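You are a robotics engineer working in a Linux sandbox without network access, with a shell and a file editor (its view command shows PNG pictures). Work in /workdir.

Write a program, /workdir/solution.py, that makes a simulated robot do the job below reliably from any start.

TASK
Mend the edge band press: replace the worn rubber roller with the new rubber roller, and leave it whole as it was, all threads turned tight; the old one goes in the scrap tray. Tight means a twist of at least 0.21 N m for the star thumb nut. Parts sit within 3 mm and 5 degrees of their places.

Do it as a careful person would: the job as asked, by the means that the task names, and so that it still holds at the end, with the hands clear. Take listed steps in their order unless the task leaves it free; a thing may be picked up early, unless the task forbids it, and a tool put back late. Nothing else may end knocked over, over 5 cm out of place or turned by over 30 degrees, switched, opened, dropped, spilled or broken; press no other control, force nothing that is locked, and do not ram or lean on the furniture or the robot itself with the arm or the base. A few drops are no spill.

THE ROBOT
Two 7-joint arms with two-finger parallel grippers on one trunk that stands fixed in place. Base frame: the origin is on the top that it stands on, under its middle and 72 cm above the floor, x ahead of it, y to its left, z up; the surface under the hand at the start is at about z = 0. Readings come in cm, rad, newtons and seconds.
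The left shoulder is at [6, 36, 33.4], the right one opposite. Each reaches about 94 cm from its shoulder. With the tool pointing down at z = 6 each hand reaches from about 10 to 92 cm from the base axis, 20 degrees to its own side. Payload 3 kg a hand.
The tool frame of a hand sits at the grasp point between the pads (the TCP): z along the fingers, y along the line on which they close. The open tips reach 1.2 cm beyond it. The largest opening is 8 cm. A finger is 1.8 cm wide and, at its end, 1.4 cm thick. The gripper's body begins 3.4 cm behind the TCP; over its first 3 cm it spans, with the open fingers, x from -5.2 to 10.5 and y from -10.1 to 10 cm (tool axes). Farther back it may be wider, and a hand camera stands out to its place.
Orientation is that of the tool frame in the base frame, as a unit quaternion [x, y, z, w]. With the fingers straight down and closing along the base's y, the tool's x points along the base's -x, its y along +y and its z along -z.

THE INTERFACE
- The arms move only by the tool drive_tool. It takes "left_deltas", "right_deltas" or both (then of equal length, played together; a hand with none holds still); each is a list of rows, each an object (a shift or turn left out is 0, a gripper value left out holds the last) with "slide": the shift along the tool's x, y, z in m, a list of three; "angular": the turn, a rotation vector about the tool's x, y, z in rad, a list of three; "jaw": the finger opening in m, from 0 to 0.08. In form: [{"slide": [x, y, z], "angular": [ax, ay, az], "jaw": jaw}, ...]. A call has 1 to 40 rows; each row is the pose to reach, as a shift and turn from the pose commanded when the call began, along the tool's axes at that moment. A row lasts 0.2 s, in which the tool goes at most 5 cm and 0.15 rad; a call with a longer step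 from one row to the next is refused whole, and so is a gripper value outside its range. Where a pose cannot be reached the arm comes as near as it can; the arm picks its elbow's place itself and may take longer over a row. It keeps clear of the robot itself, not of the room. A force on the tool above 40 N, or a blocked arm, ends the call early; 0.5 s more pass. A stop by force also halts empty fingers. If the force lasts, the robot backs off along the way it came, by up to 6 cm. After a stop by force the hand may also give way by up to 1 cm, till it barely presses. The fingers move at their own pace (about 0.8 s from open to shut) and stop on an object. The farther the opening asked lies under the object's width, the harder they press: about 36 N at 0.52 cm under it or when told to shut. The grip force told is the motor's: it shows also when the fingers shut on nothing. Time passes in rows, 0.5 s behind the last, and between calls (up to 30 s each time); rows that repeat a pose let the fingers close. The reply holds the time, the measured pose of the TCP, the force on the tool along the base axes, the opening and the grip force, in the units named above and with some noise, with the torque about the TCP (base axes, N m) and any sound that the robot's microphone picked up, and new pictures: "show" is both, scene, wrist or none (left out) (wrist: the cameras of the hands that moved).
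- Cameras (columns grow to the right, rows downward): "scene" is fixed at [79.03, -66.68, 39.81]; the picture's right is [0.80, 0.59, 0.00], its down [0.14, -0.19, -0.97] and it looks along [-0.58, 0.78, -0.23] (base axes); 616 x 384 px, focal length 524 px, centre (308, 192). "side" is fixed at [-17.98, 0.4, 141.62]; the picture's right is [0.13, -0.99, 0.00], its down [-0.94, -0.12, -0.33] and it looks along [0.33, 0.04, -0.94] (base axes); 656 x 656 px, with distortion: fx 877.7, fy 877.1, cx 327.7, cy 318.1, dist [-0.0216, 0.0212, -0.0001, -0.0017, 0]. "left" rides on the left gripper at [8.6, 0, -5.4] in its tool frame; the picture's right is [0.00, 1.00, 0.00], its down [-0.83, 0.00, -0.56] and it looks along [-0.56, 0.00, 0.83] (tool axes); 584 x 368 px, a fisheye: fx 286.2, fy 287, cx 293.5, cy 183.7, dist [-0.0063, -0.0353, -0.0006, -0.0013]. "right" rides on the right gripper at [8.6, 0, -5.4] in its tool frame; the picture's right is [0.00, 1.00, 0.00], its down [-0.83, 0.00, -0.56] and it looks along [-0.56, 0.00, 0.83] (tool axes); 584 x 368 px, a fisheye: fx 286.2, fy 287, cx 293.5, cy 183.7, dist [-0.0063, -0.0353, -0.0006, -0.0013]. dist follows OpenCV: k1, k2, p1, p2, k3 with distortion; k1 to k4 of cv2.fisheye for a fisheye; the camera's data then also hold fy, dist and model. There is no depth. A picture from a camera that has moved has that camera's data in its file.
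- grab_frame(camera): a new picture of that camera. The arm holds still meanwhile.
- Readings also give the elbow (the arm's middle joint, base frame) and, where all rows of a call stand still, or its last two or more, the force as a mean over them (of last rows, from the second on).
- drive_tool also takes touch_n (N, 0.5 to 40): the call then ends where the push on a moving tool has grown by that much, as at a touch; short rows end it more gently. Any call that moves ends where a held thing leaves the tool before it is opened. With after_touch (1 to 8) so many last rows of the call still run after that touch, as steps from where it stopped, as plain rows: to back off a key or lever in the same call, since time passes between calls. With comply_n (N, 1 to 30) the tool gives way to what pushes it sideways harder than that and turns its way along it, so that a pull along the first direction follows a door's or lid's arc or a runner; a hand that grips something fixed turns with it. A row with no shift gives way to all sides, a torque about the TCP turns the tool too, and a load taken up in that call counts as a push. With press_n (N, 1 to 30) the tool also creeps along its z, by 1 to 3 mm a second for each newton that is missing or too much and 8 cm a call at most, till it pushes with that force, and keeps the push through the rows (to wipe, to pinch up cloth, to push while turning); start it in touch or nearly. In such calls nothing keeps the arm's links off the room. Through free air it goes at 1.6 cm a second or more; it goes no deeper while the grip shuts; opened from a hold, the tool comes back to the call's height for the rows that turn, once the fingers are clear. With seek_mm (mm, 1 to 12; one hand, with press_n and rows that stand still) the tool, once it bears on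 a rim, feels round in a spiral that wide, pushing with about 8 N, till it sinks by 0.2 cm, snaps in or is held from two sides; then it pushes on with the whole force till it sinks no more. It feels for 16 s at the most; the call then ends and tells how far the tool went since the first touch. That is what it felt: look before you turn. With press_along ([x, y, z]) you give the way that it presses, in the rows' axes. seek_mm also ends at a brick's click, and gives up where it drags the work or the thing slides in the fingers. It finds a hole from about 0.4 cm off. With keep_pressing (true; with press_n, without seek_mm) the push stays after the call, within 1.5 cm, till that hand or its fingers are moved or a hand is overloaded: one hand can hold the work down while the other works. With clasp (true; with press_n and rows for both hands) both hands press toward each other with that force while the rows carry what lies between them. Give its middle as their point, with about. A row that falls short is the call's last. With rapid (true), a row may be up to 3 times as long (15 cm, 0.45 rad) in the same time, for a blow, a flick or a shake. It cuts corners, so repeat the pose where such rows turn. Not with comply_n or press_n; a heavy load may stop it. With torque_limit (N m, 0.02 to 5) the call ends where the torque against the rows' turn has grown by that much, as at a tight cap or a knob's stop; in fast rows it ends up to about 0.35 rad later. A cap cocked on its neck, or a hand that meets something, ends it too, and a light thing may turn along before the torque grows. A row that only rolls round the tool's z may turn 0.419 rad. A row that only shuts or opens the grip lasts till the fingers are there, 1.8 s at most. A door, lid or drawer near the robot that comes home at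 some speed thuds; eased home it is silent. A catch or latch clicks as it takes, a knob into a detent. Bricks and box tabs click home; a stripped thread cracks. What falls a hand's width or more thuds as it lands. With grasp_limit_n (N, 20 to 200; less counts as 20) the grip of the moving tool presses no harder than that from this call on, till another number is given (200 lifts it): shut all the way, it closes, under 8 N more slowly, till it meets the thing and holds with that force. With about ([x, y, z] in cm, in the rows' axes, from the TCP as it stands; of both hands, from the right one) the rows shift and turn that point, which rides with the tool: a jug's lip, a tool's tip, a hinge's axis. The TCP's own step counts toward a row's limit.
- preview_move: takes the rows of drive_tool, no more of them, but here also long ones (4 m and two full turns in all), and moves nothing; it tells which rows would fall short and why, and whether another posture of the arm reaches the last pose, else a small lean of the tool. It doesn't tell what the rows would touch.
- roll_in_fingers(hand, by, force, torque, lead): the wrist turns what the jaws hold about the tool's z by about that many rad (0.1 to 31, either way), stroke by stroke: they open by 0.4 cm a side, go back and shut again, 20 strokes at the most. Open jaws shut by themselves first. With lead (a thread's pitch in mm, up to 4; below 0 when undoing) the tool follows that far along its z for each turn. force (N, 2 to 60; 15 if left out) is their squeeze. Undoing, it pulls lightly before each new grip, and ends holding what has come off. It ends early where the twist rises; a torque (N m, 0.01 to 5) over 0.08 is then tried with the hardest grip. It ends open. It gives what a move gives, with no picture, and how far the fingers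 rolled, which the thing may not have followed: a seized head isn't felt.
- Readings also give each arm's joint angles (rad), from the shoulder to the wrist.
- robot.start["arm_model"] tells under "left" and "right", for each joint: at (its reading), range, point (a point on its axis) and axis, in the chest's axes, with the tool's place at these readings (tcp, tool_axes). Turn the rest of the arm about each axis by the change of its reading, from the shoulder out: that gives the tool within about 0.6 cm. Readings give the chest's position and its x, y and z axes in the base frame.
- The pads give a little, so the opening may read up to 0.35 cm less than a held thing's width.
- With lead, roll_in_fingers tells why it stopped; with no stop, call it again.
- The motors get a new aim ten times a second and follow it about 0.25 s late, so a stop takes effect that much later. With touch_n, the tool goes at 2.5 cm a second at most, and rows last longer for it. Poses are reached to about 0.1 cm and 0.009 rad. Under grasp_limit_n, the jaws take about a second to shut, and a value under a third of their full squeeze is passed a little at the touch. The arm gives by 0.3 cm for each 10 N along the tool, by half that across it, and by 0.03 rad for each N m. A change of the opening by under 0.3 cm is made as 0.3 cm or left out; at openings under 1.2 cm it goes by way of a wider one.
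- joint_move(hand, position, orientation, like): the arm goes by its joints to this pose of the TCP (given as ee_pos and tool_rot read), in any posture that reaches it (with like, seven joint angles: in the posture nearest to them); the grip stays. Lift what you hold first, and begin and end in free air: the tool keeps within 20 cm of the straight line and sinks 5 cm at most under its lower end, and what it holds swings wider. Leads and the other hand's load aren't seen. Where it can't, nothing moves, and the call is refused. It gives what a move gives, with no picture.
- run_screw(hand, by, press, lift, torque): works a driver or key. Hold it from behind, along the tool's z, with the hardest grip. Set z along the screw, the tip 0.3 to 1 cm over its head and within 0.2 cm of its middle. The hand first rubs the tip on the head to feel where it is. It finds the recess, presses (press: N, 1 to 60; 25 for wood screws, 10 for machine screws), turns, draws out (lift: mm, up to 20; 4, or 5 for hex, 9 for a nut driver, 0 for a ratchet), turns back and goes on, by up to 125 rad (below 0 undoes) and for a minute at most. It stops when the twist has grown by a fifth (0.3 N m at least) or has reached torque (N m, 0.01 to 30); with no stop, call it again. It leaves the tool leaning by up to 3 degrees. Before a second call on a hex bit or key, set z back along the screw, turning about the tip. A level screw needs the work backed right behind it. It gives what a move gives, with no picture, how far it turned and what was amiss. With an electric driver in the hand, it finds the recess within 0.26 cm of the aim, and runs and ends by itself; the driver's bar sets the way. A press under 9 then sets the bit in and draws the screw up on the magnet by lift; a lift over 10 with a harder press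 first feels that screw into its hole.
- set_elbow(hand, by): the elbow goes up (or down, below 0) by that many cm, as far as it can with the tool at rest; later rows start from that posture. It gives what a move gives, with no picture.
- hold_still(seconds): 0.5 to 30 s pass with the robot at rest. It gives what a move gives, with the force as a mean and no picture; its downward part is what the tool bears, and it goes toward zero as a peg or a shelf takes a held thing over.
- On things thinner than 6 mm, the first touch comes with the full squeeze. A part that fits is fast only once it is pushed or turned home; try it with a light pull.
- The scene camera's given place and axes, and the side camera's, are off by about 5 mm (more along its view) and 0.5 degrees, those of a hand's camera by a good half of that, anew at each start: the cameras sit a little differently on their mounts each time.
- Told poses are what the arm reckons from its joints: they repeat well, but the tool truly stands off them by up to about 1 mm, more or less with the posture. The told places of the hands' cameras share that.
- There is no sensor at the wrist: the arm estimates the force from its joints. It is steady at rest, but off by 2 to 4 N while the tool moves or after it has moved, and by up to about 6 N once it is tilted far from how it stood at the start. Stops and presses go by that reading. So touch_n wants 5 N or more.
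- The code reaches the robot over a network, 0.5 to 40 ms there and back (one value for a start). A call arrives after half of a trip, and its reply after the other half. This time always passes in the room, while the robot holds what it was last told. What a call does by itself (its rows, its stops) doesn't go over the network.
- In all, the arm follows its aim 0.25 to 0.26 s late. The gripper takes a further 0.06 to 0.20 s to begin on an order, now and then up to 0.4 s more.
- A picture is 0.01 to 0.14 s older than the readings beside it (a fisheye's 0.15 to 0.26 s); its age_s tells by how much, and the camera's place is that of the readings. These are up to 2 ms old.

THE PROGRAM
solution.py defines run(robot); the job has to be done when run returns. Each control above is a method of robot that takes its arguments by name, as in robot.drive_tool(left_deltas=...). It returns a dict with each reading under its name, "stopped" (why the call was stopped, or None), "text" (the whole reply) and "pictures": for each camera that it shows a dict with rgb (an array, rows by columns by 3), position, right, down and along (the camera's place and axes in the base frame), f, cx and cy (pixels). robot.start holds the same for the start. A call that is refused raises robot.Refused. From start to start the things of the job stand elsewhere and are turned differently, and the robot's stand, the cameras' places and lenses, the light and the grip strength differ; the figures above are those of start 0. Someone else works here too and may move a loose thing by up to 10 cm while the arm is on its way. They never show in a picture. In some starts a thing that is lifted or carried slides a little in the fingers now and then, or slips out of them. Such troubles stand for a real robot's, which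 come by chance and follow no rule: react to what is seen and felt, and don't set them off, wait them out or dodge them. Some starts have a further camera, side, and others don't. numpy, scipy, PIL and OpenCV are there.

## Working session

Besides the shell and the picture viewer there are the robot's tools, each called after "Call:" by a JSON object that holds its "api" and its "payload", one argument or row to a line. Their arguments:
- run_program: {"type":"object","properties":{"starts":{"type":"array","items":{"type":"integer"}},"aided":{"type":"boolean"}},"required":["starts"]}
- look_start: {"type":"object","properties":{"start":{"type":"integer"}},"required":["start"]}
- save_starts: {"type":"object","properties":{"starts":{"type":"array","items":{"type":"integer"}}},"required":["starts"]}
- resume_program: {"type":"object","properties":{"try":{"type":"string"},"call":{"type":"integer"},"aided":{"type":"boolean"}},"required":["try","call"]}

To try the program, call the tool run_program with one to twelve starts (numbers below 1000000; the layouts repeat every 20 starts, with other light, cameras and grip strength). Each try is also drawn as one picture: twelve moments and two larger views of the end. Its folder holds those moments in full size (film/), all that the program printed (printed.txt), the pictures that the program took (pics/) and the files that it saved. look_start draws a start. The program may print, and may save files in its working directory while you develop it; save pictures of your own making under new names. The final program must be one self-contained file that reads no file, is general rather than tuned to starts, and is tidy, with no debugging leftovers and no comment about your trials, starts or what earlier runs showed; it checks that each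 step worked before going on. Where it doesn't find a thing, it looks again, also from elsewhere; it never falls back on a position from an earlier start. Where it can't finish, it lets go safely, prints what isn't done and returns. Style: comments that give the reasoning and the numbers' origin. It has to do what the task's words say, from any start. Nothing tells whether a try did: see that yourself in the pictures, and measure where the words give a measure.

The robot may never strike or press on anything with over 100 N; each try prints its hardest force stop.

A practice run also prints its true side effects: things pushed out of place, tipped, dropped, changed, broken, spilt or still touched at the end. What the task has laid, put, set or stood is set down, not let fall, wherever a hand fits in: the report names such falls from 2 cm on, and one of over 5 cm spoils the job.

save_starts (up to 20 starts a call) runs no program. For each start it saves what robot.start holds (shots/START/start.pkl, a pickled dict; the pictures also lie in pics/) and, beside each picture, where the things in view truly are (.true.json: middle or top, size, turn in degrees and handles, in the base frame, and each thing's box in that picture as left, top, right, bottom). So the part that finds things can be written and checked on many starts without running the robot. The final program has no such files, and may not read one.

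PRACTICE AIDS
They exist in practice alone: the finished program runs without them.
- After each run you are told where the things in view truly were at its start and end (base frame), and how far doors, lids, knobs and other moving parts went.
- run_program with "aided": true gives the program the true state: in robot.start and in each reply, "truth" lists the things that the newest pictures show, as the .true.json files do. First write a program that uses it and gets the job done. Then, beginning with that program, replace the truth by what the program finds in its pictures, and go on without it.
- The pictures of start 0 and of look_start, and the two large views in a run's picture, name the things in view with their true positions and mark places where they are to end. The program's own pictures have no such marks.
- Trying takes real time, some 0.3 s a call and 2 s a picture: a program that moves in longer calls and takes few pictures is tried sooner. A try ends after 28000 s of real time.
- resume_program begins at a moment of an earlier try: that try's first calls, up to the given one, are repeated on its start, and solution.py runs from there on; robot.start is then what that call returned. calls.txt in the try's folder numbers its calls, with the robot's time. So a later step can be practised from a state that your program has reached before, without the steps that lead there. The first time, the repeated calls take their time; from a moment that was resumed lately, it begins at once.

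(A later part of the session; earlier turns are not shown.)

```bash
cd /workdir && cat src/c_arm.py
```

```text
# -------------------------------------------------------------------- arms

class Arm:
    """One arm: its readings, its moves, and the part that it holds."""
    REACH = (30, 77)      # from the shoulder, with the fingers down near the board
    WRIST = (-3.65, 2.08)  # the last joint's range in rad
    TOUCH = 9             # N; the force reading wanders by up to 6 N on the move

    def __init__(self, robot, side):
        self.robot, self.side, self.reading = robot, side, robot.start
        self.sign = 1 if side == 'right' else -1  # the left arm is the right one's mirror image
        self.shoulder = np.array([6.0, -36.0 * self.sign])
        self.first_joints = self.read('joint angles')
        self.mount, self.wood = np.zeros(6), None
        self.opening = 8.0
        self.part = None  # the part that it holds, or held last
        self.load = None  # a copy of the held part, placed in the tool frame

    def read(self, name):
        return self.reading[f'{self.side}_{name}']

    @property
    def pos(self):
        return np.array(self.read('ee_pos'), float)

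    @property
    def rot(self):
        return Rotation.from_quat(self.read('tool_rot')).as_matrix()

    @property
    def wrist(self):
        return self.read('joint angles')[6]

    def carried(self, pos=None, rot=None):
        """The held part as it is now, or as it would be with the hand at this pose."""
        pos, rot = self.pos if pos is None else pos, self.rot if rot is None else rot
        return self.load.at(pos + rot @ self.load.pos, rot @ self.load.rot)

    # -- what the arm can do

    def bearing(self, pos):
        x, y = pos[:2] - self.shoulder
        return np.degrees(np.arctan2(y, x))

    def wrist_at(self, pos, rot):
        """The last joint's angle (rad) at a pose: it makes up the bearing less the yaw."""
        middle = np.degrees(np.mean(self.WRIST))
        return np.radians(middle + wrap(self.sign * (self.bearing(pos) - heading(rot)) - middle))

    def yaw_at(self, pos, wrist):
        return self.bearing(pos) - self.sign * np.degrees(wrist)

    def near(self, pos):
        return self.REACH[0] <= length(pos[:2] - self.shoulder) <= self.REACH[1]

    def reaches(self, pos, rot):
        """Within reach, and the last joint 0.45 rad off its stops, where the elbow would swing."""
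        return self.near(pos) and self.WRIST[0] + 0.45 < self.wrist_at(pos, rot) < self.WRIST[1] - 0.45

    def swing(self, pos, rot):
        """The change of yaw to a pose, the way round that the last joint allows."""
        yaw_now = self.yaw_at(self.pos, self.wrist_at(self.pos, self.rot))
        return self.yaw_at(pos, self.wrist_at(pos, rot)) - yaw_now

    def can_follow(self, poses):
        rows = self.rows(self.thinned(poses, 12, 0.8)[:40])
        return 'short' not in self.robot.preview_move(**{f'{self.side}_deltas': rows})['text']

    # -- moves

    def call(self, control, **arguments):
        """Give an order.  Returns why it was stopped, or an empty text."""
        self.reading = getattr(self.robot, control)(**arguments)
        return self.reading['stopped'] or ''

    def drive(self, rows, **options):
        stop = self.call('drive_tool', **{f'{self.side}_deltas': rows}, **options)
        if self.load and ('left the tool' in stop or not self.grips()):
            part, self.load = self.carried(), None
            raise Slip(self, part)
        return stop

    def grips(self):
        """Empty fingers close to the opening asked; a part keeps them 0.45 or more above it."""
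        return self.read('finger_gap') > self.opening + 0.25

    def thinned(self, poses, step, angle):
        """Poses along a path from here, no farther apart than step (cm) and angle (rad)."""
        path = [(self.pos, self.rot), *poses]
        turns = [spin_between(a[1], b[1]) for a, b in zip(path, path[1:])]
        efforts = [max(length(b[0] - a[0]) / step, length(t) / angle, 1e-6)
                   for a, b, t in zip(path, path[1:], turns)]
        ends = np.cumsum(efforts)
        result = []
        for at in np.linspace(0, ends[-1], int(ends[-1]) + 2)[1:]:
            k = min(np.searchsorted(ends, at), len(ends) - 1)
            share = 1 - (ends[k] - at) / efforts[k]
            (start, rot), (end, _) = path[k], path[k + 1]
            result.append((start + share * (end - start), rot @ spin(share * turns[k])))
        return result

    def rows(self, poses):
        """Rows count from the measured pose, so each call also makes up the last one's miss."""
        rows, last = [], np.zeros(3)
        for pos, rot in poses:
            vector = spin_between(self.rot, rot)
            # Beyond half a turn, go on the same way round.
            beyond = vector * (1 - 2 * np.pi / max(length(vector), 1e-9))
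            last = min(vector, beyond, key=lambda option: length(option - last))
            rows.append({'slide': ((pos - self.pos) @ self.rot / 100).tolist(),
                         'angular': last.tolist()})
        return rows

    def follow(self, poses, step):
        """Go along a path through free air; a row lasts 0.2 s and may turn 0.15 rad."""
        poses = self.thinned(poses, step, 0.13)
        poses.append(poses[-1])
        for first in range(0, len(poses), 40):
            if self.drive(self.rows(poses[first:first + 40])):
                raise Mishap(f'the {self.side} hand was stopped on its way')
        pos, rot = poses[-1]
        if length(pos - self.pos) > 0.8 or length(spin_between(self.rot, rot)) > 0.08:
            raise Mishap(f'the {self.side} hand fell short of its aim')

    def feel(self, pos, rot=None, step=0.3):
        """Go straight to a pose, slowly; True if a touch ended the move."""
        poses = self.thinned([(pos, self.rot if rot is None else rot)], step, 0.05)
        return any(self.drive(self.rows(poses[first:first + 40]), touch_n=self.TOUCH)
                   for first in range(0, len(poses), 40))

    def feel_to(self, z, expected=None, step=0.3):
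        """Go straight up or down to height z; True if something is in the way.

        The force reading now and then feigns a touch, so one that comes unexpected
        counts only if the hand stops at the same height again.
        """
        aim, rot, last = np.r_[self.pos[:2], z], self.rot, np.inf
        while self.feel(aim, rot, step):
            height = self.pos[2]
            if abs(height - last) < 0.15 or (expected is not None and abs(height - expected) < 0.2):
                return True
            last, step = height, min(step, 0.2)
        return False

    def settle(self, pos, rot):
        """Creep down to a pose, making up the joints' lag.  True if something is in the way.

        Friction leaves the hand up to 1 mm and half a degree off, in a way that depends
        on how it came; so the last corrections are made while it already sinks.
        """
        for rest in (0.5, 0.3, 0.2, 0.1, 0):
            if self.feel(pos + rest * UP, rot, 0.25) and self.feel(pos + rest * UP, rot, 0.2):
                return True
        return False

    def set_jaws(self, opening):
        self.opening = min(opening, 8.0)
        self.drive([{'jaw': self.opening / 100}] * 2)

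    def let_go(self, opening):
        self.load = None
        self.set_jaws(opening)

    def unwind(self):
        """A strong tilt may leave the wrist flipped; go back to the posture of the start."""
        if abs(self.wrist - self.wrist_at(self.pos, self.rot)) > 0.8:
            quaternion = Rotation.from_matrix(self.rot).as_quat().tolist()
            self.call('joint_move', hand=self.side, position=self.pos.tolist(),
                      orientation=quaternion, like=self.first_joints)

    def look(self):
        picture = self.robot.grab_frame(camera=self.side)['pictures'][self.side]
        return View(picture, self.mount)

    def route(self, pos, rot, terrain, spare=0.0):
        """A path to a pose, or to the lowest free place over it, and straight as seen from above.

        A load goes no higher than it must, so that it comes to no harm should it slip out.
        """
        cloud = hand_cloud(self.load.width if self.load else self.opening)
        margin, gap = (1.2, 0.9 + spare) if self.load else (1.8, 1.5)
        if self.load:
            cloud = np.vstack([cloud, self.load.cloud()])
        swing = self.swing(pos, rot)
        lean = spin_between(self.rot, turn('z', -swing) @ rot)
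        count = int(max(length(pos - self.pos) / 0.8, abs(swing) / 5, length(lean) / 0.08)) + 2
        shares = np.linspace(0, 1, count)
        places = self.pos + np.outer(shares, pos - self.pos)
        rots = [turn('z', swing * share) @ self.rot @ spin(lean * share) for share in shares]
        need = np.array([place[2] + gap - terrain.clearance(place + cloud @ turned.T, margin)
                         for place, turned in zip(places, rots)])
        need = np.max([need, np.r_[need[1:], need[-1]], np.r_[need[0], need[:-1]]], axis=0)
        kept = [0, -1] if self.load else slice(None)
        need[kept] = np.maximum(need, places[:, 2])[kept]
        # Rise once and sink once, rather than dip between two things.
        places[:, 2] = np.minimum(np.maximum.accumulate(need), np.maximum.accumulate(need[::-1])[::-1])
        return list(zip(places, rots))

    def travel(self, pos, rot, terrain, spare=0.0):
        self.follow(self.route(pos, rot, terrain, spare), 1.5 if self.load else 3.0)

    def stroke(self, angle, regrip=None, **options):
        """Turn a nut by angle (rad, clockwise).

        regrip is (opening, advance): first loosen the fingers so far, follow the nut along
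        its thread by so much, and turn back to the far end of the wrist's range.
        """
        def roll(start, end, advance):
            count = int(abs(end - start) / 0.41) + 1  # a pure roll may be 0.419 rad a row
            return [{'angular': [0, 0, start + (end - start) * k / count],
                     'slide': [0, 0, advance / 100]} for k in range(1, count + 1)]

        rows, back, advance = [], 0.0, 0.0
        if regrip:
            loose, advance = regrip
            back = self.sign * (self.stroke_start(angle) - self.wrist)
            rows = [{'jaw': loose / 100}, *roll(0, 0, advance), *roll(0, back, advance)]
            rows += [rows[-1], dict(rows[-1], jaw=self.opening / 100)]
        return self.drive(rows + roll(back, back + angle, advance), **options)

    def stroke_start(self, angle):
        return self.WRIST[0] + 0.25 if angle * self.sign > 0 else self.WRIST[1] - 0.25
```

```bash
cd /workdir && cat src/d_workplace.py
```

```text
# ------------------------------------------------------ finding the things

class Workplace:
    """The arms, the things on the board, and the ways of finding out where these are."""

    def __init__(self, robot):
        self.right, self.left = Arm(robot, 'right'), Arm(robot, 'left')
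        self.press = None       # the frame of the press, once it is found
        self.first_look = None  # the press and a view of it, to measure shifts against

        # The long parts are laid by in front of the press, far enough apart for the
        # fingers; the small ones to the right of them, out of their way.
        aside = (10, -18)
        holes = [circle(0.5, 0, y, 0.4) for y in (-STUD, -5, 0, 5, STUD)]
        self.nuts = [Nut('star nut', (3.2, 2.1), ('red',), (0, y, 13.55), aside, 1.7)
                     for y in (-STUD, STUD)]
        self.guard = Part('finger guard', (5.2, 23.6, 0.5), ('yellow',), (0, 0, 12.25),
                          (20, 0), 1.05, guard_stripes())
        self.spacers = [Part('spacer sleeve', (2.0, 1.8), ('black',), (0, y, 11.1), aside, 1.4)
                        for y in (-STUD, STUD)]
        self.yoke = Part('yoke', (2.8, 22.8, 0.8), ('steel', 'black'), (0, 0, 9.8),
                         (13, 0), 1.3, holes)
        self.collar = Part('brass collar', (2.8, 1.2), ('yellow',), (0, 0, 8.8), aside, 1.35)
        self.worn = Part('worn roller', (4.4, 4.0), ('brown', 'black', 'yellow'), (0, 0, 6.2),
                         aside, 3.4)
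        self.new = Part('new roller', (4.4, 4.0), ('orange',), (0, 0, 6.2), aside, 3.4)
        self.tray = Tray('scrap tray', (10, 12, 3.5), ('blue',))
        self.stack = [*self.nuts, self.guard, *self.spacers, self.yoke, self.collar, self.worn]
        self.things = [*self.stack, self.new, self.tray]

    # -- what is known

    def seat_of(self, part):
        return part.at(self.press.world(part.seat), self.press.rot)

    def set_press(self, press):
        self.press = press
        for part in self.things:
            if part.state == 'seated':
                part.put(self.seat_of(part), 'seated')

    def solids(self, without=None):
        if self.press is None:
            return list(ROBOT)
        fixtures = [solid.at(self.press.world(solid.pos), self.press.rot @ solid.rot)
                    for solid in press_fixtures()]
        loose = [part for part in self.things if part is not without and part.state != 'unknown']
        return [*ROBOT, *fixtures, *loose]

    def terrain(self, without=None):
        return Terrain([piece for solid in self.solids(without) for piece in solid.pieces()])

    # -- getting a view

    def rest(self, arm):
        """Hold an arm up at its own side, out of the other one's way."""
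        pos = np.array([38.0, -52.0 * arm.sign, 48.0])
        if length(arm.pos - pos) > 3:
            arm.travel(pos, down(0), self.terrain())
            arm.unwind()

    def use(self, arm):
        self.rest(self.left if arm is self.right else self.right)
        return arm

    def arm_for(self, pos):
        """The right arm if it can work there, since only its camera is calibrated."""
        return self.left if self.left.near(pos) and not self.right.near(pos) else self.right

    def view_from(self, arm, pos, rot):
        self.use(arm).travel(np.array(pos, float), rot, self.terrain())
        view = arm.look()
        # The wood's colour is the median over the board (before that is found, over the
        # bench in front of the robot, most of which the board covers).
        x, y = np.meshgrid(np.arange(-6, 25), np.arange(-35, 36))
        points = np.c_[x.ravel(), y.ravel(), np.full(x.size, BOARD)]
        if self.press is None:
            points += (24, 5, 0)
        else:
            points = self.press.world(points)
            points = points[self.terrain().height(points, 1.8) < BOARD + 0.1]
        pixels = view.project(points)
        pixels = pixels[view.inside(pixels)]
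        if len(pixels) > 100 or arm.wood is None:
            arm.wood = np.median(sample(view.tint, pixels), axis=0)
        view.wood = arm.wood
        return view

    def overviews(self):
        """Views from high up with the camera nearly straight down, each from a new place."""
        for x, y in ((9, -10), (2, 0), (16, 2), (8, -24), (9, 12)):
            pos = np.array([24.0 + x, 8 + y, 36]) if self.press is None else self.press.world([x, y, 36])
            if self.right.near(pos):
                yield self.view_from(self.right, pos, down(0, 25))

    def close_view(self, part, unlike=None):
        """A near view of the place where the part is thought to be.

        It comes from a side where nothing hides the part, for a long part broadside, and
        if unlike is a yaw, from well away from that.
        """
        arm, others, everything = self.arm_for(part.pos), self.terrain(part), self.terrain()
        rim = part.at(part.pos + 0.3 * UP).corners()
        options = []
        for yaw in np.arange(0, 360, 15) + heading(part.rot) * (not part.round):
            rot = down(yaw)
            # 27 degrees off the vertical puts the part a little above the picture's middle.
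            sight = turn('z', yaw) @ turn('y', -27) @ -UP
            for farther in (0, 4, 8, 13):
                eye = part.pos - (16 + 0.4 * part.half.max() + farther) * sight
                pos = eye - rot @ CAMERA
                hand = pos + hand_cloud(arm.opening) @ rot.T
                if arm.reaches(pos, rot) and everything.clearance(hand, 1.8) > 1.5:
                    lines = rim + np.linspace(0.03, 1, 50)[:, None, None] * (eye - rim)
                    hidden = (lines[..., 2] < others.height(lines)).any(0).mean()
                    cost = 8 * hidden + farther / 6 + abs(arm.swing(pos, rot)) / 180
                    if unlike is not None:
                        cost += 6 * (abs(wrap(yaw - unlike)) < 70)
                    elif not part.round:
                        cost += 4 * abs(np.sin(np.radians(yaw - heading(part.rot))))
                    options.append((cost, pos, rot))
                    break
        if not options:
            return None
        _, pos, rot = min(options, key=lambda option: option[0])
        view = self.view_from(arm, pos, rot)
        view.yaw = heading(rot)
        return view

    # -- reading a view

    def blobs(self, part, view):
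        """The patches of the part's colours that no other thing accounts for, of a fitting size."""
        rings = []
        for solid in self.solids(part):
            if set(solid.colours) & set(part.colours):
                rings.append(solid.shown().outline(view.eye))
            elif solid is self.guard and 'black' in part.colours:
                rings += [solid.world(mark) for mark in solid.marks]
        alike = cv2.dilate(view.cover(rings).astype(np.uint8), np.ones((7, 7))) > 0
        pixels = view.pixels()
        ground = view.on_plane(pixels, BOARD)
        if self.press is None:
            beyond = np.hypot(ground[..., 0] - 25, ground[..., 1] / 2) > 24
        else:
            # The leaflets show the parts too, and the bench is as grey as steel.
            x, y, _ = np.moveaxis(self.press.local(ground), -1, 0)
            back, side = (-8, 42) if 'steel' in part.colours else (-20, 48)
            beyond = (x > 26) | (x < back) | (np.abs(y) > side)
        unseen = beyond | ~view.inside(pixels)
        blind = alike | unseen
        mask = (view.coloured(part.colours) & ~unseen).astype(np.uint8)
        count, labels = cv2.connectedComponents(cv2.morphologyEx(mask, cv2.MORPH_OPEN, np.ones((3, 3))))
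        labels[blind] = 0
        found = []
        for label in np.nonzero(np.bincount(labels.ravel(), minlength=count)[1:] > 40)[0] + 1:
            blob = Blob(view, labels == label, blind)
            drawn = view.cover([rough_pose(part, blob, BOARD + part.half[2]).shown().outline(view.eye)])
            if 0.2 < len(blob.points) / max(drawn.sum(), 1) < 3.5:
                found.append(blob)
        return found

    def nearest_blob(self, part, view):
        if view is None:
            return None
        expected = view.project(part.pos)
        return min(self.blobs(part, view), key=lambda blob: length(blob.middle - expected), default=None)

    def resting_poses(self, part, blob, terrain, upright=False):
        """The part fitted to a blob in each way that it may rest on what lies behind that."""
        ray = blob.view.eye + np.outer(np.arange(5, 90, 0.1), blob.view.rays(blob.middle))
        poses = []
        for rot, height in part.rests(heading(rough_pose(part, blob, BOARD).rot)):
            if rot[2, 2] > 0.9 or not upright:
                support = terrain.height(ray[np.argmax(ray[:, 2] - height <= terrain.height(ray))])
                pose = part.at(rough_pose(part, blob, support + height).pos, rot)
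                poses.append(fit_outline(pose, [blob], 3))
        return poses

    def best_pose(self, part, blobs, terrain):
        """The pose that best explains two blobs seen from different sides, and its overlap."""
        # The left camera is not calibrated, so its two views may disagree by a cm or more.
        agree = 0.5 if self.arm_for(part.pos) is self.right else 1.6
        options = []
        for pose in self.resting_poses(part, blobs[0], terrain):
            other = fit_outline(pose, blobs[1:], 2)
            if length(other.pos - pose.pos) < agree:
                # A part mostly rests flat, so that wins over a free fit that is no better.
                score = (blobs[0].overlap(pose) + blobs[1].overlap(other)) / 2 + 0.04
                options.append((score, pose.at((pose.pos + other.pos) / 2), 'level'))
        if part.seat is not None:
            middle = crossing(blobs)[0]
            starts = [rough_pose(part, blobs[0], middle[2]).at(middle), self.seat_of(part)]
            if part.round:
                starts += [part.at(middle, turn('z', yaw) @ turn('y', lean))
                           for yaw in range(0, 360, 60) for lean in (50, 90)]
            for start in starts:
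                pose = fit_outline(start, blobs, 6)
                options.append((np.mean([blob.overlap(pose) for blob in blobs]), pose, 'askew'))
        return max(options, key=lambda option: option[0], default=(0, part, 'askew'))

    def examine(self, part):
        """Look closely where the part is thought to be.  True if it is there; its pose is then set."""
        terrain = self.terrain(part)
        blob = self.nearest_blob(part, self.close_view(part))
        if blob is None:
            return False
        pose = max(self.resting_poses(part, blob, terrain, upright=True), key=blob.overlap)
        state = 'level'
        # One view will do for a part that stands as the hand left it, or as it was last seen.
        if part.state != 'level' or blob.overlap(pose) < 0.82 or length(pose.pos - part.pos) > 1.2:
            if length(blob.middle - blob.view.project(part.pos)) > 45:
                part.put(pose, 'askew')
                blob = self.nearest_blob(part, self.close_view(part))
            other = blob and self.close_view(part, unlike=blob.view.yaw)
            pairs = [[blob, second] for second in self.blobs(part, other)] if other else []
            if not pairs:
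                return False
            score, pose, state = self.best_pose(part, min(pairs, key=lambda p: crossing(p)[1]), terrain)
            if score < 0.6:
                return False
        if pose.lean() > 90 and part.EITHER_WAY_UP:
            pose = pose.at(pose.pos, pose.rot @ turn('y', 180))
        if pose.lean() > 12:
            state = 'askew'
        if state == 'level' and part.marks:
            pose = fit_marks(pose, blob.view)
        if part.seat is not None and pose.lean() < 8:
            off = pose.pos - self.seat_of(part).pos
            if length(off[:2]) < 0.6 and abs(off[2]) < 1.0:
                pose, state = self.seat_of(part), 'seated'
        part.put(pose, state)
        part.seen_from = blob.view.yaw
        return True

    def glimpses(self, part, view):
        """Likely poses of a part in an overview, the best fitting first."""
        terrain = self.terrain(part)
        options = [(blob.overlap(pose), pose) for blob in self.blobs(part, view)
                   for pose in [max(self.resting_poses(part, blob, terrain, True), key=blob.overlap)]]
        return [pose for score, pose in sorted(options, key=lambda option: -option[0]) if score > 0.3]

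    def locate(self, part):
        """Find a loose thing: first where it should be, then all over the board."""
        if part.state != 'unknown' and self.examine(part):
            return
        part.state = 'unknown'
        for view in self.overviews():
            for pose in self.glimpses(part, view)[:3]:
                part.put(pose, 'askew')
                if self.examine(part):
                    return
                part.state = 'unknown'
        raise Stuck(f'the {part.name} is not to be found')

    def take_stock(self):
        """Check in an overview that the loose things are where they should be."""
        view = next(self.overviews())
        for part in self.things:
            if part.state in ('level', 'askew'):
                drawn = view.cover([part.shown().outline(view.eye)]) & view.inside(view.pixels())
                if not drawn.any() or view.coloured(part.colours)[drawn].mean() < 0.4:
                    self.locate(part)

    # -- the press

    def find_press(self):
        """Find the press by its yellow guard, and calibrate the right camera on the stripes."""
        for overview in self.overviews():
            # Seen against the board, the raised guard looks larger than it is.
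            poses = [(blob, fit_outline(rough_pose(self.guard, blob, self.guard.seat[2]), [blob], 3))
                     for blob in self.blobs(self.guard, overview)]
            poses = [pose for blob, pose in poses if blob.overlap(pose) > 0.7]
            if not poses:
                continue
            guard = poses[0]
            for part in self.stack:
                part.state = 'seated'
            self.set_press(Solid((0, 0), np.r_[guard.pos[:2], 0], guard.rot))
            # Turns of the hand show the mount's shift, moves along the guard its twist,
            # and different heights its lean.
            views = [self.view_from(self.right, self.press.world(pos), self.press.rot @ down(yaw))
                     for pos, yaw in (((3, -7, 25), 0), ((0, 6, 19), 0), ((0, 0, 18.5), 90),
                                      ((0, 5, 19), 180), ((-1, -6, 21), 180))]
            mount, guard, miss = calibrate(guard, views)
            if miss < 0.6:
                self.right.mount = mount
                overview.correct(mount)
                self.set_press(Solid((0, 0), np.r_[guard.pos[:2], 0], guard.rot))
                self.first_look = (self.press, self.view_of_press())
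                return overview
        raise Stuck('the press is not to be found')

    def view_of_press(self):
        return self.view_from(self.right, self.press.world([0, 0, 19]), self.press.rot @ down(0))

    def check_press(self):
        """The press is not fixed to the board, and the work on it may have shifted it."""
        self.set_press(follow_press(self.press, self.view_of_press(), *self.first_look))

    def survey(self):
        overview = self.find_press()
        for part in (self.tray, self.new):
            poses = self.glimpses(part, overview)
            if poses:
                part.put(poses[0], 'askew')
        for part in (self.tray, self.new):
            if part.state == 'unknown':
                self.locate(part)
```

```bash
cd /workdir && cat src/e_job.py
```

```text
# ----------------------------------------------------------------- the job

PITCH = 0.125     # of the studs' thread
ENGAGED = 0.76    # length of thread in a tight nut, which makes 6.1 turns
STROKE = 5.2      # rad; as much as the wrist can turn in one go
# The job asks for 0.21 N m.  The torque reading is off by up to 0.1 N m, and the fingers
# slip on the star at about 0.5 N m.
TIGHT = 0.33
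TRIES = 10


class Job(Workplace):

    # -- taking a part and putting it down

    def fits(self, arm, part, pos, rot, terrain, room):
        """Whether the open hand has room at a pose: (cost, height to add, opening), or None.

        It may go up to room higher.  A wide opening and a wide berth are preferred; the
        wide opening is for parts that are known only roughly.
        """
        if not arm.reaches(pos, rot):
            return None
        choices = [(1.5, 1.2), (1.4, 0.8), (1.2, 0.4), (0.8, 0.2)]
        if arm is self.left or part.state == 'askew':
            choices.insert(0, (3.0, 1.2))
        for rank, (extra, margin) in enumerate(choices):
            opening = min(part.width + extra, 8.0)
            lack = max(0, 0.06 - terrain.clearance(pos + hand_cloud(opening) @ rot.T, margin))
            if lack <= room:
                return rank + 2 * lack, lack, opening
        return None

    def grasps(self, arm, part):
        """The poses at which an arm can take a part, the best first: (position, turn, opening)."""
        terrain, options = self.terrain(part), []
        for cost, pos, rot, room in part.holds():
            fit = self.fits(arm, part, pos, rot, terrain, room)
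            if fit:
                cost += fit[0] + abs(arm.swing(pos, rot)) / 360
                if part.state == 'level' and part.seen_from is not None:
                    # A look tells less well how far off a part is than how far aside, so
                    # let the fingers, which centre it, close along the line of sight.
                    cost += abs(np.cos(np.radians(heading(rot) - part.seen_from)))
                options.append((cost, pos + fit[1] * UP, rot, fit[2]))
        return [option[1:] for option in sorted(options, key=lambda option: option[0])]

    def approach(self, arm, part, grasps):
        """Bring the open fingers down round a part, by the first grasp that the arm can follow."""
        terrain = self.terrain()
        self.use(arm)
        for pos, rot, opening in grasps[:8]:
            if arm.can_follow([*arm.route(pos, rot, terrain), (pos, rot)]):
                break
        else:
            raise Mishap(f'the {arm.side} hand cannot get at the {part.name}')
        arm.set_jaws(opening)
        arm.travel(pos, rot, terrain)
        stopped = arm.feel(pos + 0.6 * UP, rot, 0.5) and arm.feel(pos + 0.6 * UP, rot)
        if not stopped:
            arm.feel(pos + 0.3 * UP, rot)
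            arm.feel(pos, rot, 0.15) and arm.feel(pos, rot, 0.15)
        if arm.pos[2] > pos[2] + 0.25:
            raise Mishap(f'something is in the way of the fingers at the {part.name}')

    def grip(self, arm, part):
        """Close on a part; 0.8 under its width the fingers press with their full force."""
        arm.set_jaws(part.width - 0.8)
        if not arm.grips() or arm.read('finger_gap') > part.width + 0.5:
            part.state = 'askew'
            raise Mishap(f'the fingers did not close on the {part.name} as they should')

    def hold(self, arm, part, pose):
        """Note that the part, at this pose, is now in the hand; the fingers have centred it."""
        offset = (pose.pos - arm.pos) @ arm.rot * (1, 0, 1)
        rot = arm.rot.T @ pose.rot
        if not part.round:
            # They have also squared it up.
            side = np.sign(rot[1, 0]) * np.array([0.0, 1.0, 0.0])
            up = rot[:, 2] * (1, 0, 1) / length(rot[::2, 2])
            rot = np.c_[side, np.cross(up, side), up]
        arm.load, arm.part = part.at(offset, rot), part
        part.state = 'unknown'

    def lift_clear(self, arm, spare=0.0):
        """Raise the held part straight up off its pegs or from between its neighbours."""
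        rise = -self.terrain().clearance(arm.carried().cloud(), 0.4)
        if arm.feel_to(arm.pos[2] + max(rise, 0) + 0.6 + spare, step=0.45):
            raise Mishap(f'the {arm.part.name} sticks')

    def pick(self, arm, part):
        if part in self.nuts and part.state == 'seated':
            return self.unscrew(part)
        self.approach(arm, part, self.grasps(arm, part))
        self.grip(arm, part)
        self.hold(arm, part, part)
        return self.lift_clear(arm)

    def release(self, arm, opening, pose, state):
        """Open the fingers, note where the part is, and draw the hand up out of the way."""
        arm.part.put(pose, state)
        arm.let_go(opening)
        self.withdraw(arm)

    def withdraw(self, arm):
        hand = arm.pos + hand_cloud(arm.opening) @ arm.rot.T
        rise = 1.5 - self.terrain().clearance(hand, 1.8)
        if rise > 0:
            arm.follow([(arm.pos + rise * UP, arm.rot)], 1.5)

    def turns_for(self, arm):
        """The turns of the hand in which it may put down what it holds."""
        load = arm.load
        if not load.round:
            return [self.press.rot @ turn('z', flip) @ load.rot.T for flip in (0, 180)]
        tilt, lean = load.righting(load.rot[:, 2])
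        # A cylinder as high as it is wide falls upright from up to 45 degrees; 30 is safe.
        if lean > 30 and load.EITHER_WAY_UP:
            tilt = np.clip(wrap(2 * (tilt + np.sign(tilt) * lean + 90)) / 2, -35, 50)
        return [down(yaw, tilt) for yaw in range(0, 360, 10)]

    def placings(self, arm, middle, terrain):
        """Poses of the hand that bring the held part's middle there, the best first."""
        options = []
        for rot in self.turns_for(arm):
            pos = middle - rot @ arm.load.pos
            if arm.load.round and abs(arm.carried(pos, rot).rot[2, 2]) < 0.99:
                pos[2] -= terrain.clearance(arm.carried(pos, rot).cloud())
            # Where the fingertips reach lower than the part, it slides the last 3 mm itself.
            fit = self.fits(arm, arm.load, pos, rot, terrain, 0.4)
            if fit:
                options.append((fit[0] + abs(arm.swing(pos, rot)) / 360, pos + fit[1] * UP, rot, fit[2]))
        return sorted(options, key=lambda option: option[0])

    def set_down(self, arm, pos, rot, opening, terrain, spare=0.0):
        """Carry the part to a pose, lower it till it rests, and let go."""
        arm.travel(pos, rot, terrain, spare)
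        if arm.pos[2] > pos[2] + spare + 1.5:
            arm.follow([(pos + (spare + 1.2) * UP, rot)], 1.2)
        arm.feel_to(pos[2] - 0.5, pos[2])
        # A part that has slid in the fingers touches earlier, but not by more than this.
        if arm.pos[2] > pos[2] + 1.0:
            raise Mishap(f'something lies where the {arm.part.name} was to go')
        pose = arm.carried()
        level = abs(pose.rot[2, 2]) > 0.98 and (pose.EITHER_WAY_UP or pose.lean() < 90)
        if level:
            middle = np.r_[pose.pos[:2], terrain.height(pose.pos) + pose.half[2]]
            pose = pose.at(middle, np.eye(3) if pose.round else turn('z', heading(pose.rot)))
        self.release(arm, opening, pose, 'level' if level else 'askew')

    def lay_by(self, arm, spare=0.0):
        """Put the held part on the nearest bare piece of board that both hands can work at."""
        part, terrain = arm.part, self.terrain()
        upright = arm.load.rot[2, 2] < -0.95
        x, y = np.meshgrid(np.arange(7, 23, 0.5), np.arange(-34, 20.0))
        spots = np.c_[x.ravel(), y.ravel(), np.full(x.size, BOARD + part.half[2])]
        costs = np.hypot(*(spots[:, :2] - part.spot).T)
        if part.round and upright:
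            costs += 30 * (np.abs(spots[:, 1]) < 16)  # keep off the long parts' way
        previews = 0
        for middle in self.press.world(spots[np.argsort(costs)]):
            footprint = part.at(middle, self.press.rot).cloud()
            shared = part not in (self.worn, self.new) or self.left.near(middle)
            if (not self.right.near(middle) or not shared or terrain.height(footprint).min() < BOARD - 0.1
                    or terrain.height(footprint, 1.8 if upright else 4.0).max() > BOARD + 0.1):
                continue
            for cost, pos, rot, opening in self.placings(arm, middle, terrain)[::3][:4]:
                if cost < 2.6 and previews < 24:
                    previews += 1
                    if arm.can_follow([*arm.route(pos, rot, terrain, spare), (pos, rot)]):
                        return self.set_down(arm, pos, rot, opening, terrain, spare)
        raise Mishap(f'there is no free place for the {part.name}')

    def make_ready(self, part, arm):
        """See to it that the part stands level and well measured where this arm can take it."""
        for _ in range(5):
            if part.state != 'seated':
                self.locate(part)
            grasps = self.grasps(arm, part)
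            if grasps and part.state != 'askew' and (part.round or self.central(part, grasps[0])):
                return
            self.move_aside(part)
        raise Mishap(f'the {part.name} will not stand')

    @staticmethod
    def central(part, grasp):
        return abs(part.local(grasp[0])[1]) < 0.5

    def move_aside(self, part):
        first = self.arm_for(part.pos)
        arm = first if self.grasps(first, part) else self.left if first is self.right else self.right
        self.pick(arm, part)
        self.lay_by(arm)

    # -- the nuts

    def held_by_thread(self):
        """Pull lightly; if the nut does not come, let the pull off again."""
        arm = self.right
        start, rot = arm.pos, arm.rot
        held = arm.feel_to(start[2] + 0.9, start[2], step=0.15)
        if held:
            arm.follow([(start, rot)], 1.0)
        return held

    def unscrew(self, nut):
        arm = self.right
        pos = nut.world([0, 0, nut.grip - nut.half[2] + ENGAGED * (nut.strokes == 0)])
        rot = down(arm.yaw_at(pos, arm.stroke_start(-STROKE)))
        loose = nut.width + 0.8
        self.approach(arm, nut, [(pos, rot, loose + 0.5)])
        self.grip(arm, nut)
        advance = 0.0
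        for _ in range(14):
            if nut.strokes == 0:
                self.hold(arm, nut, nut.at(nut.pos + ENGAGED * UP))
                if not self.held_by_thread():
                    return self.lift_clear(arm)
                arm.load, nut.state = None, 'seated'
            if arm.stroke(-STROKE, (loose, advance)) or not arm.grips():
                nut.state = 'askew'
                raise Mishap('the nut could not be turned')
            nut.strokes = max(nut.strokes - 1, 0)
            advance = -PITCH * STROKE / (2 * np.pi)
        raise Mishap('the nut does not come off')

    def screw_on(self, nut):
        """Start the held nut on its stud and run it down.  False if the thread did not take."""
        arm, terrain = self.right, self.terrain()
        middle = self.seat_of(nut).pos + ENGAGED * UP
        rot = down(arm.yaw_at(middle, arm.stroke_start(STROKE)))
        pos = middle - rot @ arm.load.pos
        for aside in (0, 0.2, -0.2):
            self.lower_onto_pegs(pos + aside * rot[:, 0], rot, terrain)
            # The fingers must not open before the thread holds the nut.
            if arm.pos[2] < pos[2] + 0.9:
                arm.stroke(STROKE)
                if self.held_by_thread():
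                    break
            self.lift_clear(arm)
        else:
            return False
        nut.put(self.seat_of(nut), 'seated')
        arm.load, nut.strokes = None, 1
        # Quick strokes up to a turn short of the seat.
        while nut.strokes < 6:
            nut.strokes += 1
            if arm.stroke(STROKE, (nut.width + 0.8, PITCH * STROKE / (2 * np.pi)), torque_limit=0.45):
                break
        return True

    def tighten(self, nut):
        """Turn the nut in the fingers till the twist has risen to TIGHT twice running."""
        arm, turned, stops = self.right, nut.strokes * STROKE, 0
        nut.strokes = 8
        for _ in range(7):
            stop = arm.call('roll_in_fingers', hand='right', by=8 if stops == 0 else 2, force=30,
                            lead=10 * PITCH, torque=TIGHT)
            turned += arm.reading['fingers rolled']
            stops = stops + 1 if 'twist' in stop else 0
            if stops == 2:
                break
        arm.set_jaws(nut.width + 1.5)
        self.withdraw(arm)
        if stops < 2:
            raise Mishap('the nut does not come tight')
        # It must have run down nearly its whole thread, or something under it sits high.
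        if turned / (2 * np.pi) * PITCH < ENGAGED - 0.2:
            raise Mishap('the nut came tight too early')

    # -- building up

    def lower_onto_pegs(self, pos, rot, terrain):
        """Lower the held part towards its seat; it stops there, or on a peg that it misses."""
        arm = self.right
        over = 0.2 - terrain.clearance(arm.carried(pos, rot).cloud(), 0.4)
        arm.travel(pos, rot, terrain)
        arm.settle(pos + over * UP, rot)
        arm.feel_to(pos[2] - 0.4, pos[2])

    def slip_on(self, part, attempt):
        """Put the held part on its pegs.  False if it will not go down."""
        arm, terrain = self.right, self.terrain()
        seat = self.seat_of(part)
        options = self.placings(arm, seat.pos, terrain)
        if not options:
            raise Mishap(f'there is no room for the hand at the seat of the {part.name}')
        _, pos, rot, opening = options[0]
        # The fingers leave a part's place open only along the tool's x.  Round parts find
        # their peg from 1.5 mm off, and are tried to both sides.  A long part that catches
        # with one end turns in the fingers, so it is laid by after each try.
        shifts = ([(0, 0), (0.2, 0), (-0.2, 0)] if part.round
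                  else [LONG_TRIES[attempt % len(LONG_TRIES)]])
        for x, y in shifts:
            self.lower_onto_pegs(pos + rot @ (x, y, 0), rot, terrain)
            # The nearest place at which a part can catch lies 1.1 above its seat.
            if arm.pos[2] < pos[2] + 0.7:
                self.release(arm, opening, seat, 'seated')
                return True
            self.lift_clear(arm, 0 if part.round else DROOP)
        return False

    # -- the steps, each of which is tried again after a mishap

    def take_off(self, part, attempt):
        if part.state != 'seated':
            self.locate(part)
        self.move_aside(part)

    def stand_new_roller(self, part, attempt):
        self.make_ready(part, self.right)

    def scrap(self, part, attempt):
        for _ in range(4):
            self.locate(self.tray)
            if part.state != 'seated':
                self.locate(part)
                if np.all(np.abs(self.tray.local(part.pos)) < self.tray.half - (1, 1, -0.2)):
                    return
            arm = self.arm_for(self.tray.pos)
            if part.state == 'askew' or not self.grasps(arm, part) or (arm is self.left and part.state == 'seated'):
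                self.move_aside(part)
                continue
            self.pick(arm, part)
            terrain = self.terrain()
            middle = np.r_[self.tray.pos[:2], terrain.height(self.tray.pos) + part.half[2]]
            for _, pos, rot, opening in self.placings(arm, middle, terrain)[:8]:
                if arm.can_follow([*arm.route(pos, rot, terrain), (pos, rot)]):
                    self.set_down(arm, pos, rot, opening, terrain)
                    break
            else:
                raise Mishap('the hand cannot get into the tray')
        raise Mishap('the worn roller is not in the tray')

    def put_on(self, part, attempt):
        if attempt or not part.round or part is self.new or part in self.nuts:
            self.check_press()
        self.make_ready(part, self.right)
        self.pick(self.right, part)
        if not (self.screw_on(part) if part in self.nuts else self.slip_on(part, attempt)):
            self.lay_by(self.right, 0 if part.round else DROOP)
            raise Mishap(f'the {part.name} did not go on')
        if part in self.nuts:
            self.tighten(part)

    def recover(self, mishap):
        """Get both hands empty and clear after a mishap, and find what it has moved."""
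        for _ in range(4):
            try:
                for arm in (self.right, self.left):
                    if arm.load:
                        self.get_rid_of_load(arm)
                    elif isinstance(mishap, Slip) and mishap.arm is arm:
                        # It has fallen about straight down.
                        pose = mishap.last_seen
                        ground = self.terrain().height(pose.pos) + pose.half[2]
                        arm.part.put(pose.at(np.r_[pose.pos[:2], min(ground, pose.pos[2])]), 'askew')
                    if arm.part and arm.pos[2] < 30:
                        arm.set_jaws(max(arm.opening, arm.part.width + 1.2))
                    self.withdraw(arm)
                if not isinstance(mishap, Slip):
                    self.take_stock()
                return
            except Mishap as further:
                print(f'While recovering: {further}.')
                mishap = further

    def get_rid_of_load(self, arm):
        """Lay the held part by; failing that, lower it where it is till it rests."""
        try:
            self.lift_clear(arm)
            self.lay_by(arm, 1.5)
        except Slip:
            raise
        except Mishap:
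            if arm.load:
                arm.feel_to(FINGERTIP)
                self.release(arm, arm.load.width + 1.2, arm.carried(), 'askew')

    def persist(self, step, part):
        for attempt in range(TRIES):
            try:
                return step(part, attempt)
            except Mishap as mishap:
                print(f'Trying again, as {mishap}.')
                self.recover(mishap)
        raise Stuck(f'the {part.name} could not be handled in {TRIES} tries')

    def steps(self):
        """What is to be done, in order: (what it achieves, the step, its part)."""
        above = self.stack[:-1]
        return [('new roller made ready', self.stand_new_roller, self.new),
                *((f'{part.name} taken off', self.take_off, part) for part in above),
                ('worn roller put in the scrap tray', self.scrap, self.worn),
                *((f'{part.name} put on', self.put_on, part) for part in (self.new, *above[::-1]))]

    def clear_hands(self):
        for arm in (self.right, self.left):
            try:
                if arm.load:
                    self.get_rid_of_load(arm)
                self.withdraw(arm)
                self.rest(arm)
            except Mishap as mishap:
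                print(f'While clearing the hands: {mishap}.')


LONG_TRIES = [(0, 0), (0, 0), (0.08, 0), (-0.08, 0), (0, 0.07), (0, -0.07)]
DROOP = 3.0


def run(robot):
    job = Job(robot)
    to_do = job.steps()
    try:
        job.survey()
        while to_do:
            job.persist(*to_do[0][1:])
            to_do.pop(0)
        print('The press is mended, and the worn roller is in the scrap tray.')
    except (Stuck, Mishap, robot.Refused) as reason:
        print(f'Stopped, as {reason}.  Not done: {", ".join(step[0] for step in to_do)}.')
    job.clear_hands()
```

```bash
cd /workdir && cat dev/hook.py dev/build.sh; ls runs | tail -20
```

```text
# ===================== development hook (not part of the final program)
import pickle as _pk, time as _time, traceback as _tb, builtins as _bi
_LOG = open('log.txt', 'w')
def _log(*a): _bi.print(*a, file=_LOG, flush=True)
_said = []
def print(*a):
    _log('SAY', *a); _said.append(' '.join(map(str, a)))
_NAMES = {'star nut': 'star thumb nut', 'yoke': 'roller yoke', 'worn roller': 'worn rubber roller', 'new roller': 'new rubber roller'}
class _Proxy:
    def __init__(s, r): s.r, s.start, s.Refused, s.n, s.truth, s.t = r, r.start, r.Refused, 0, None, 0
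    def __getattr__(s, name):
        def f(**k):
            s.n += 1
            try: r = getattr(s.r, name)(**k)
            except s.r.Refused as e:
                _log(s.n, name, 'REFUSED', e); raise
            h = k.get('hand') or ('left' if 'left_deltas' in k else 'right')
            if name == 'grab_frame':
                s.truth = r.get('truth'); _log(s.n, 'pic', k['camera'])
            elif name == 'preview_move':
                if 'short' in r['text']: _log(s.n, 'preview', r['text'][:200])
            else:
                s.t = r['time']; R = Rotation.from_quat(r[h + '_tool_rot']).as_matrix()
                rows = k.get(h + '_deltas', [])
                _log(s.n, 't%.0f' % s.t, name[:5], h[0], len(rows), 'T' if 'touch_n' in k else '', r[h + '_ee_pos'], 'yaw %.2f z(%.3f %.3f)' % (heading(R), R[0, 2], R[1, 2]),
                     'F', r[h + '_force'], 'gap', r[h + '_finger_gap'], 'q7', r[h + '_joint angles'][6], (r['stopped'] or '')[-150:-45].split('hand): ')[-1][:60] if name == 'drive_tool' else (r['stopped'], r.get('fingers rolled')), r.get('heard') or '')
            return r
        return f
def _true(px, part, near=None):
    c = [t for t in px.truth or [] if t['name'] == _NAMES.get(part.name, part.name) and 'centre' in t]
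    return min(c, key=lambda t: length(np.array(t['centre']) - (part.pos if near is None else near)), default=None)
def _wrap(cls, name, after):
    old = getattr(cls, name)
    def new(self, *a, **k):
        r = old(self, *a, **k); after(self, r, *a); return r
    setattr(cls, name, new)
_run = run
def run(robot):
    px = _Proxy(robot); J = []
    def keep(job, view, arm, *a):
        _pk.dump((px.n, arm.side, view.picture, arm.mount, view.wood, None if job.press is None else (job.press.pos, job.press.rot),
                  [(p.pos, p.rot, p.state) for p in job.things], px.truth), open('v%04d.pkl' % px.n, 'wb'))
    _wrap(Workplace, 'view_from', keep)
    def ex(job, r, part):
        t = _true(px, part)
        _log('EXAM', part.name, r, part.state, np.round(part.pos, 2), 'lean %.0f yaw %.2f' % (part.lean(), heading(part.rot)), t and ('TRUE', t['centre'], t['tilt'], t['yaw'], 'err', np.round(part.pos - t['centre'], 2)))
    _wrap(Workplace, 'examine', ex)
    _wrap(Workplace, 'set_press', lambda job, r, p: _log('PRESS', np.round(p.pos[:2], 3), round(heading(p.rot), 3), np.round(job.right.mount[:3], 2), np.round(np.degrees(job.right.mount[3:]), 2)))
    _wrap(Workplace, 'best_pose', lambda job, r, *a: _log('BEST', round(r[0], 2), r[2]))
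    old = Job.persist
    def persist(job, step, part):
        _log('STEP', px.n, step.__name__, part.name); J[:] = [job]
        return old(job, step, part)
    Job.persist = persist
    def inhand(job, tag):
        for arm in (job.right, job.left):
            if arm.load and 'truth' in robot.start:
                px.grab_frame(camera=arm.side); c = arm.carried(); t = _true(px, arm.part, c.pos)
                if t: _log('INHAND', tag, arm.part.name, np.round((np.array(t['centre']) - c.pos) @ arm.rot, 2), 'tilt', t['tilt'])
    if _INHAND: _wrap(Arm, 'settle', lambda arm, r, *a: inhand(J[0], 'settle'))
    if '_extra' in globals(): _extra(px, J)
    try: _run(px)
    except Exception:
        _log(_tb.format_exc()); _bi.print(_tb.format_exc()[-700:])
    _bi.print(len(_said), 'messages; last:', _said[-1][:150] if _said else '')
_INHAND = True
#!/bin/sh
# build.sh [dev [extra.py]]
cd /workdir; cat src/*.py > solution.py
[ "$1" = dev ] && cat dev/hook.py $2 >> solution.py
python -c "import runpy,os; os.chdir('/tmp'); runpy.run_path('/workdir/solution.py')" && wc -l solution.py
007_start10
007_start11
007_start12
007_start13
007_start14
007_start15
007_start16
007_start2
007_start3
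007_start4
007_start8
007_start9
008_start13
008_start17
008_start6
008_start7
009_start6
009_start7
010_start1
011_start3
```

```bash
cd /workdir && dev/build.sh dev
```

```text
1599 solution.py
```

Call:
{"api": "run_program", "payload": {
  "starts": [0],
  "aided": true
}}

```text
start 0: the program ran to its end; ended at 771 s after 289 calls; force stops 0; side effects: none; picture: runs/012_start0/film.png
truly, at the start (base frame, cm): steel roller middle [22.9, 13.0, 6.8], turned -90.0 degrees; steel roller middle [22.9, 3.0, 6.8], turned -90.0 degrees; new rubber roller middle [15.7, -11.3, 3.8], turned 124.0 degrees; brass collar middle [22.9, 8.0, 8.8], turned -90.0 degrees; roller yoke middle [22.9, 8.0, 9.8], turned -90.0 degrees; spacer sleeve middle [22.9, 17.8, 11.1], turned -90.0 degrees; spacer sleeve middle [22.9, -1.8, 11.1], turned -90.0 degrees; finger guard middle [22.9, 8.0, 12.3], turned -90.0 degrees; star thumb nut middle [22.9, 17.8, 13.6], turned -90.0 degrees; star thumb nut middle [22.9, -1.8, 13.6], turned -90.0 degrees; worn rubber roller middle [22.9, 8.0, 6.2], turned -90.0 degrees; scrap top [23.9, -24.0, 2.2], turned -90.0 degrees; lid middle [76.0, 6.0, 23.6], turned 70.0 degrees; press leaflet middle [59.4, 30.5, 13.3], turned -90.0 degrees; hinge leaflet middle [59.4, -14.5, 13.3], turned -90.0 degrees; white spirit bottle middle [76.0, 6.0, 12.2], turned 70.0 degrees
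truly, at the end (base frame, cm): steel roller middle [22.9, 13.0, 6.8], turned -90.0 degrees; steel roller middle [22.9, 3.0, 6.8], turned -90.0 degrees; new rubber roller middle [23.7, -11.7, 3.8], turned 118.0 degrees; brass collar middle [32.9, -19.0, 2.4], turned -121.0 degrees; roller yoke middle [36.0, 7.9, 2.2], turned -90.0 degrees; spacer sleeve middle [40.3, -13.2, 2.7], turned -61.0 degrees; spacer sleeve middle [31.0, -15.1, 2.7], turned -140.0 degrees; finger guard middle [42.8, 7.8, 2.1], turned -91.0 degrees; star thumb nut middle [35.9, -15.2, 2.9], turned 21.0 degrees; star thumb nut middle [38.5, -9.1, 2.9], turned 111.0 degrees; worn rubber roller middle [24.3, -23.8, 4.2], turned -140.0 degrees; scrap top [23.9, -24.1, 2.2], turned -90.0 degrees
truly, parts that move: clamp screw turns from 0 (shut) to 1080 (open) degrees: 0 at the start, 0 to 0 on the way, 0 at the end
11 messages; last: Stopped, as the worn roller could not be handled in 10 tries.  Not done: worn roller put in the scrap tray, new roller put on, brass collar put on, yo
```

```bash
cd /workdir/runs/012_start0 && grep -E "^(STEP|EXAM|PRESS|BEST|INHAND|SAY|Trace)" log.txt | cut -c1-190 | head -90
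```

```text
PRESS [23.066  7.634] 0.27 [0. 0. 0.] [0. 0. 0.]
PRESS [22.973  7.876] -0.243 [ 0.15  0.02 -0.17] [ 0.11  0.09 -0.2 ]
STEP 15 stand_new_roller new roller
BEST 0.98 level
EXAM new roller True level [ 15.86 -11.33   3.8 ] lean 0 yaw -2.30 ('TRUE', [15.7, -11.3, 3.8], 0, 124.0, 'err', array([ 0.16, -0.03, -0.  ]))
EXAM new roller True level [ 32.86 -10.37   3.8 ] lean 0 yaw 0.04 ('TRUE', [32.8, -10.3, 3.8], 0, 124.0, 'err', array([ 0.06, -0.07, -0.  ]))
STEP 36 take_off star nut
STEP 58 take_off star nut
STEP 81 take_off finger guard
STEP 94 take_off spacer sleeve
STEP 107 take_off spacer sleeve
STEP 121 take_off yoke
STEP 135 take_off brass collar
STEP 149 scrap worn roller
BEST 0.96 level
EXAM scrap tray True level [ 24.13 -24.11   3.55] lean 0 yaw 0.49 ('TRUE', [23.9, -24.0, 3.6], 0, -90.0, 'err', array([ 0.23, -0.11, -0.05]))
EXAM scrap tray True level [ 24.22 -23.86   3.55] lean 0 yaw 0.17 ('TRUE', [23.9, -24.0, 3.6], 0, -90.0, 'err', array([ 0.32,  0.14, -0.05]))
EXAM worn roller True level [ 40.9  -18.18   3.8 ] lean 0 yaw 2.06 ('TRUE', [40.9, -18.1, 3.8], 0, -90.0, 'err', array([-0.  , -0.08, -0.  ]))
SAY Trying again, as the left hand fell short of its aim.
BEST 0.87 askew
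EXAM spacer sleeve True askew [ 40.51 -13.09   2.71] lean 36 yaw -108.29 ('TRUE', [40.3, -13.2, 2.7], 0, -61.0, 'err', array([0.21, 0.11, 0.01]))
BEST 0.99 level
EXAM new roller True level [ 23.89 -11.75   3.8 ] lean 0 yaw -0.39 ('TRUE', [23.7, -11.7, 3.8], 0, 118.0, 'err', array([ 0.19, -0.05, -0.  ]))
SAY Trying again, as the left hand fell short of its aim.
SAY Trying again, as the left hand fell short of its aim.
SAY Trying again, as the left hand fell short of its aim.
BEST 0.89 askew
EXAM spacer sleeve True askew [ 40.63 -13.07   2.56] lean 29 yaw -115.34 ('TRUE', [40.3, -13.2, 2.7], 0, -61.0, 'err', array([ 0.33,  0.13, -0.14]))
SAY Trying again, as the left hand fell short of its aim.
BEST 0.89 askew
EXAM spacer sleeve True askew [ 40.49 -13.22   2.71] lean 15 yaw -80.76 ('TRUE', [40.3, -13.2, 2.7], 0, -61.0, 'err', array([ 0.19, -0.02,  0.01]))
SAY Trying again, as the left hand fell short of its aim.
SAY Trying again, as the left hand fell short of its aim.
SAY Trying again, as the left hand fell short of its aim.
SAY Trying again, as the left hand fell short of its aim.
SAY Trying again, as the left hand fell short of its aim.
SAY Stopped, as the worn roller could not be handled in 10 tries.  Not done: worn roller put in the scrap tray, new roller put on, brass collar put on, yoke put on, spacer sleeve put on, spa
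```

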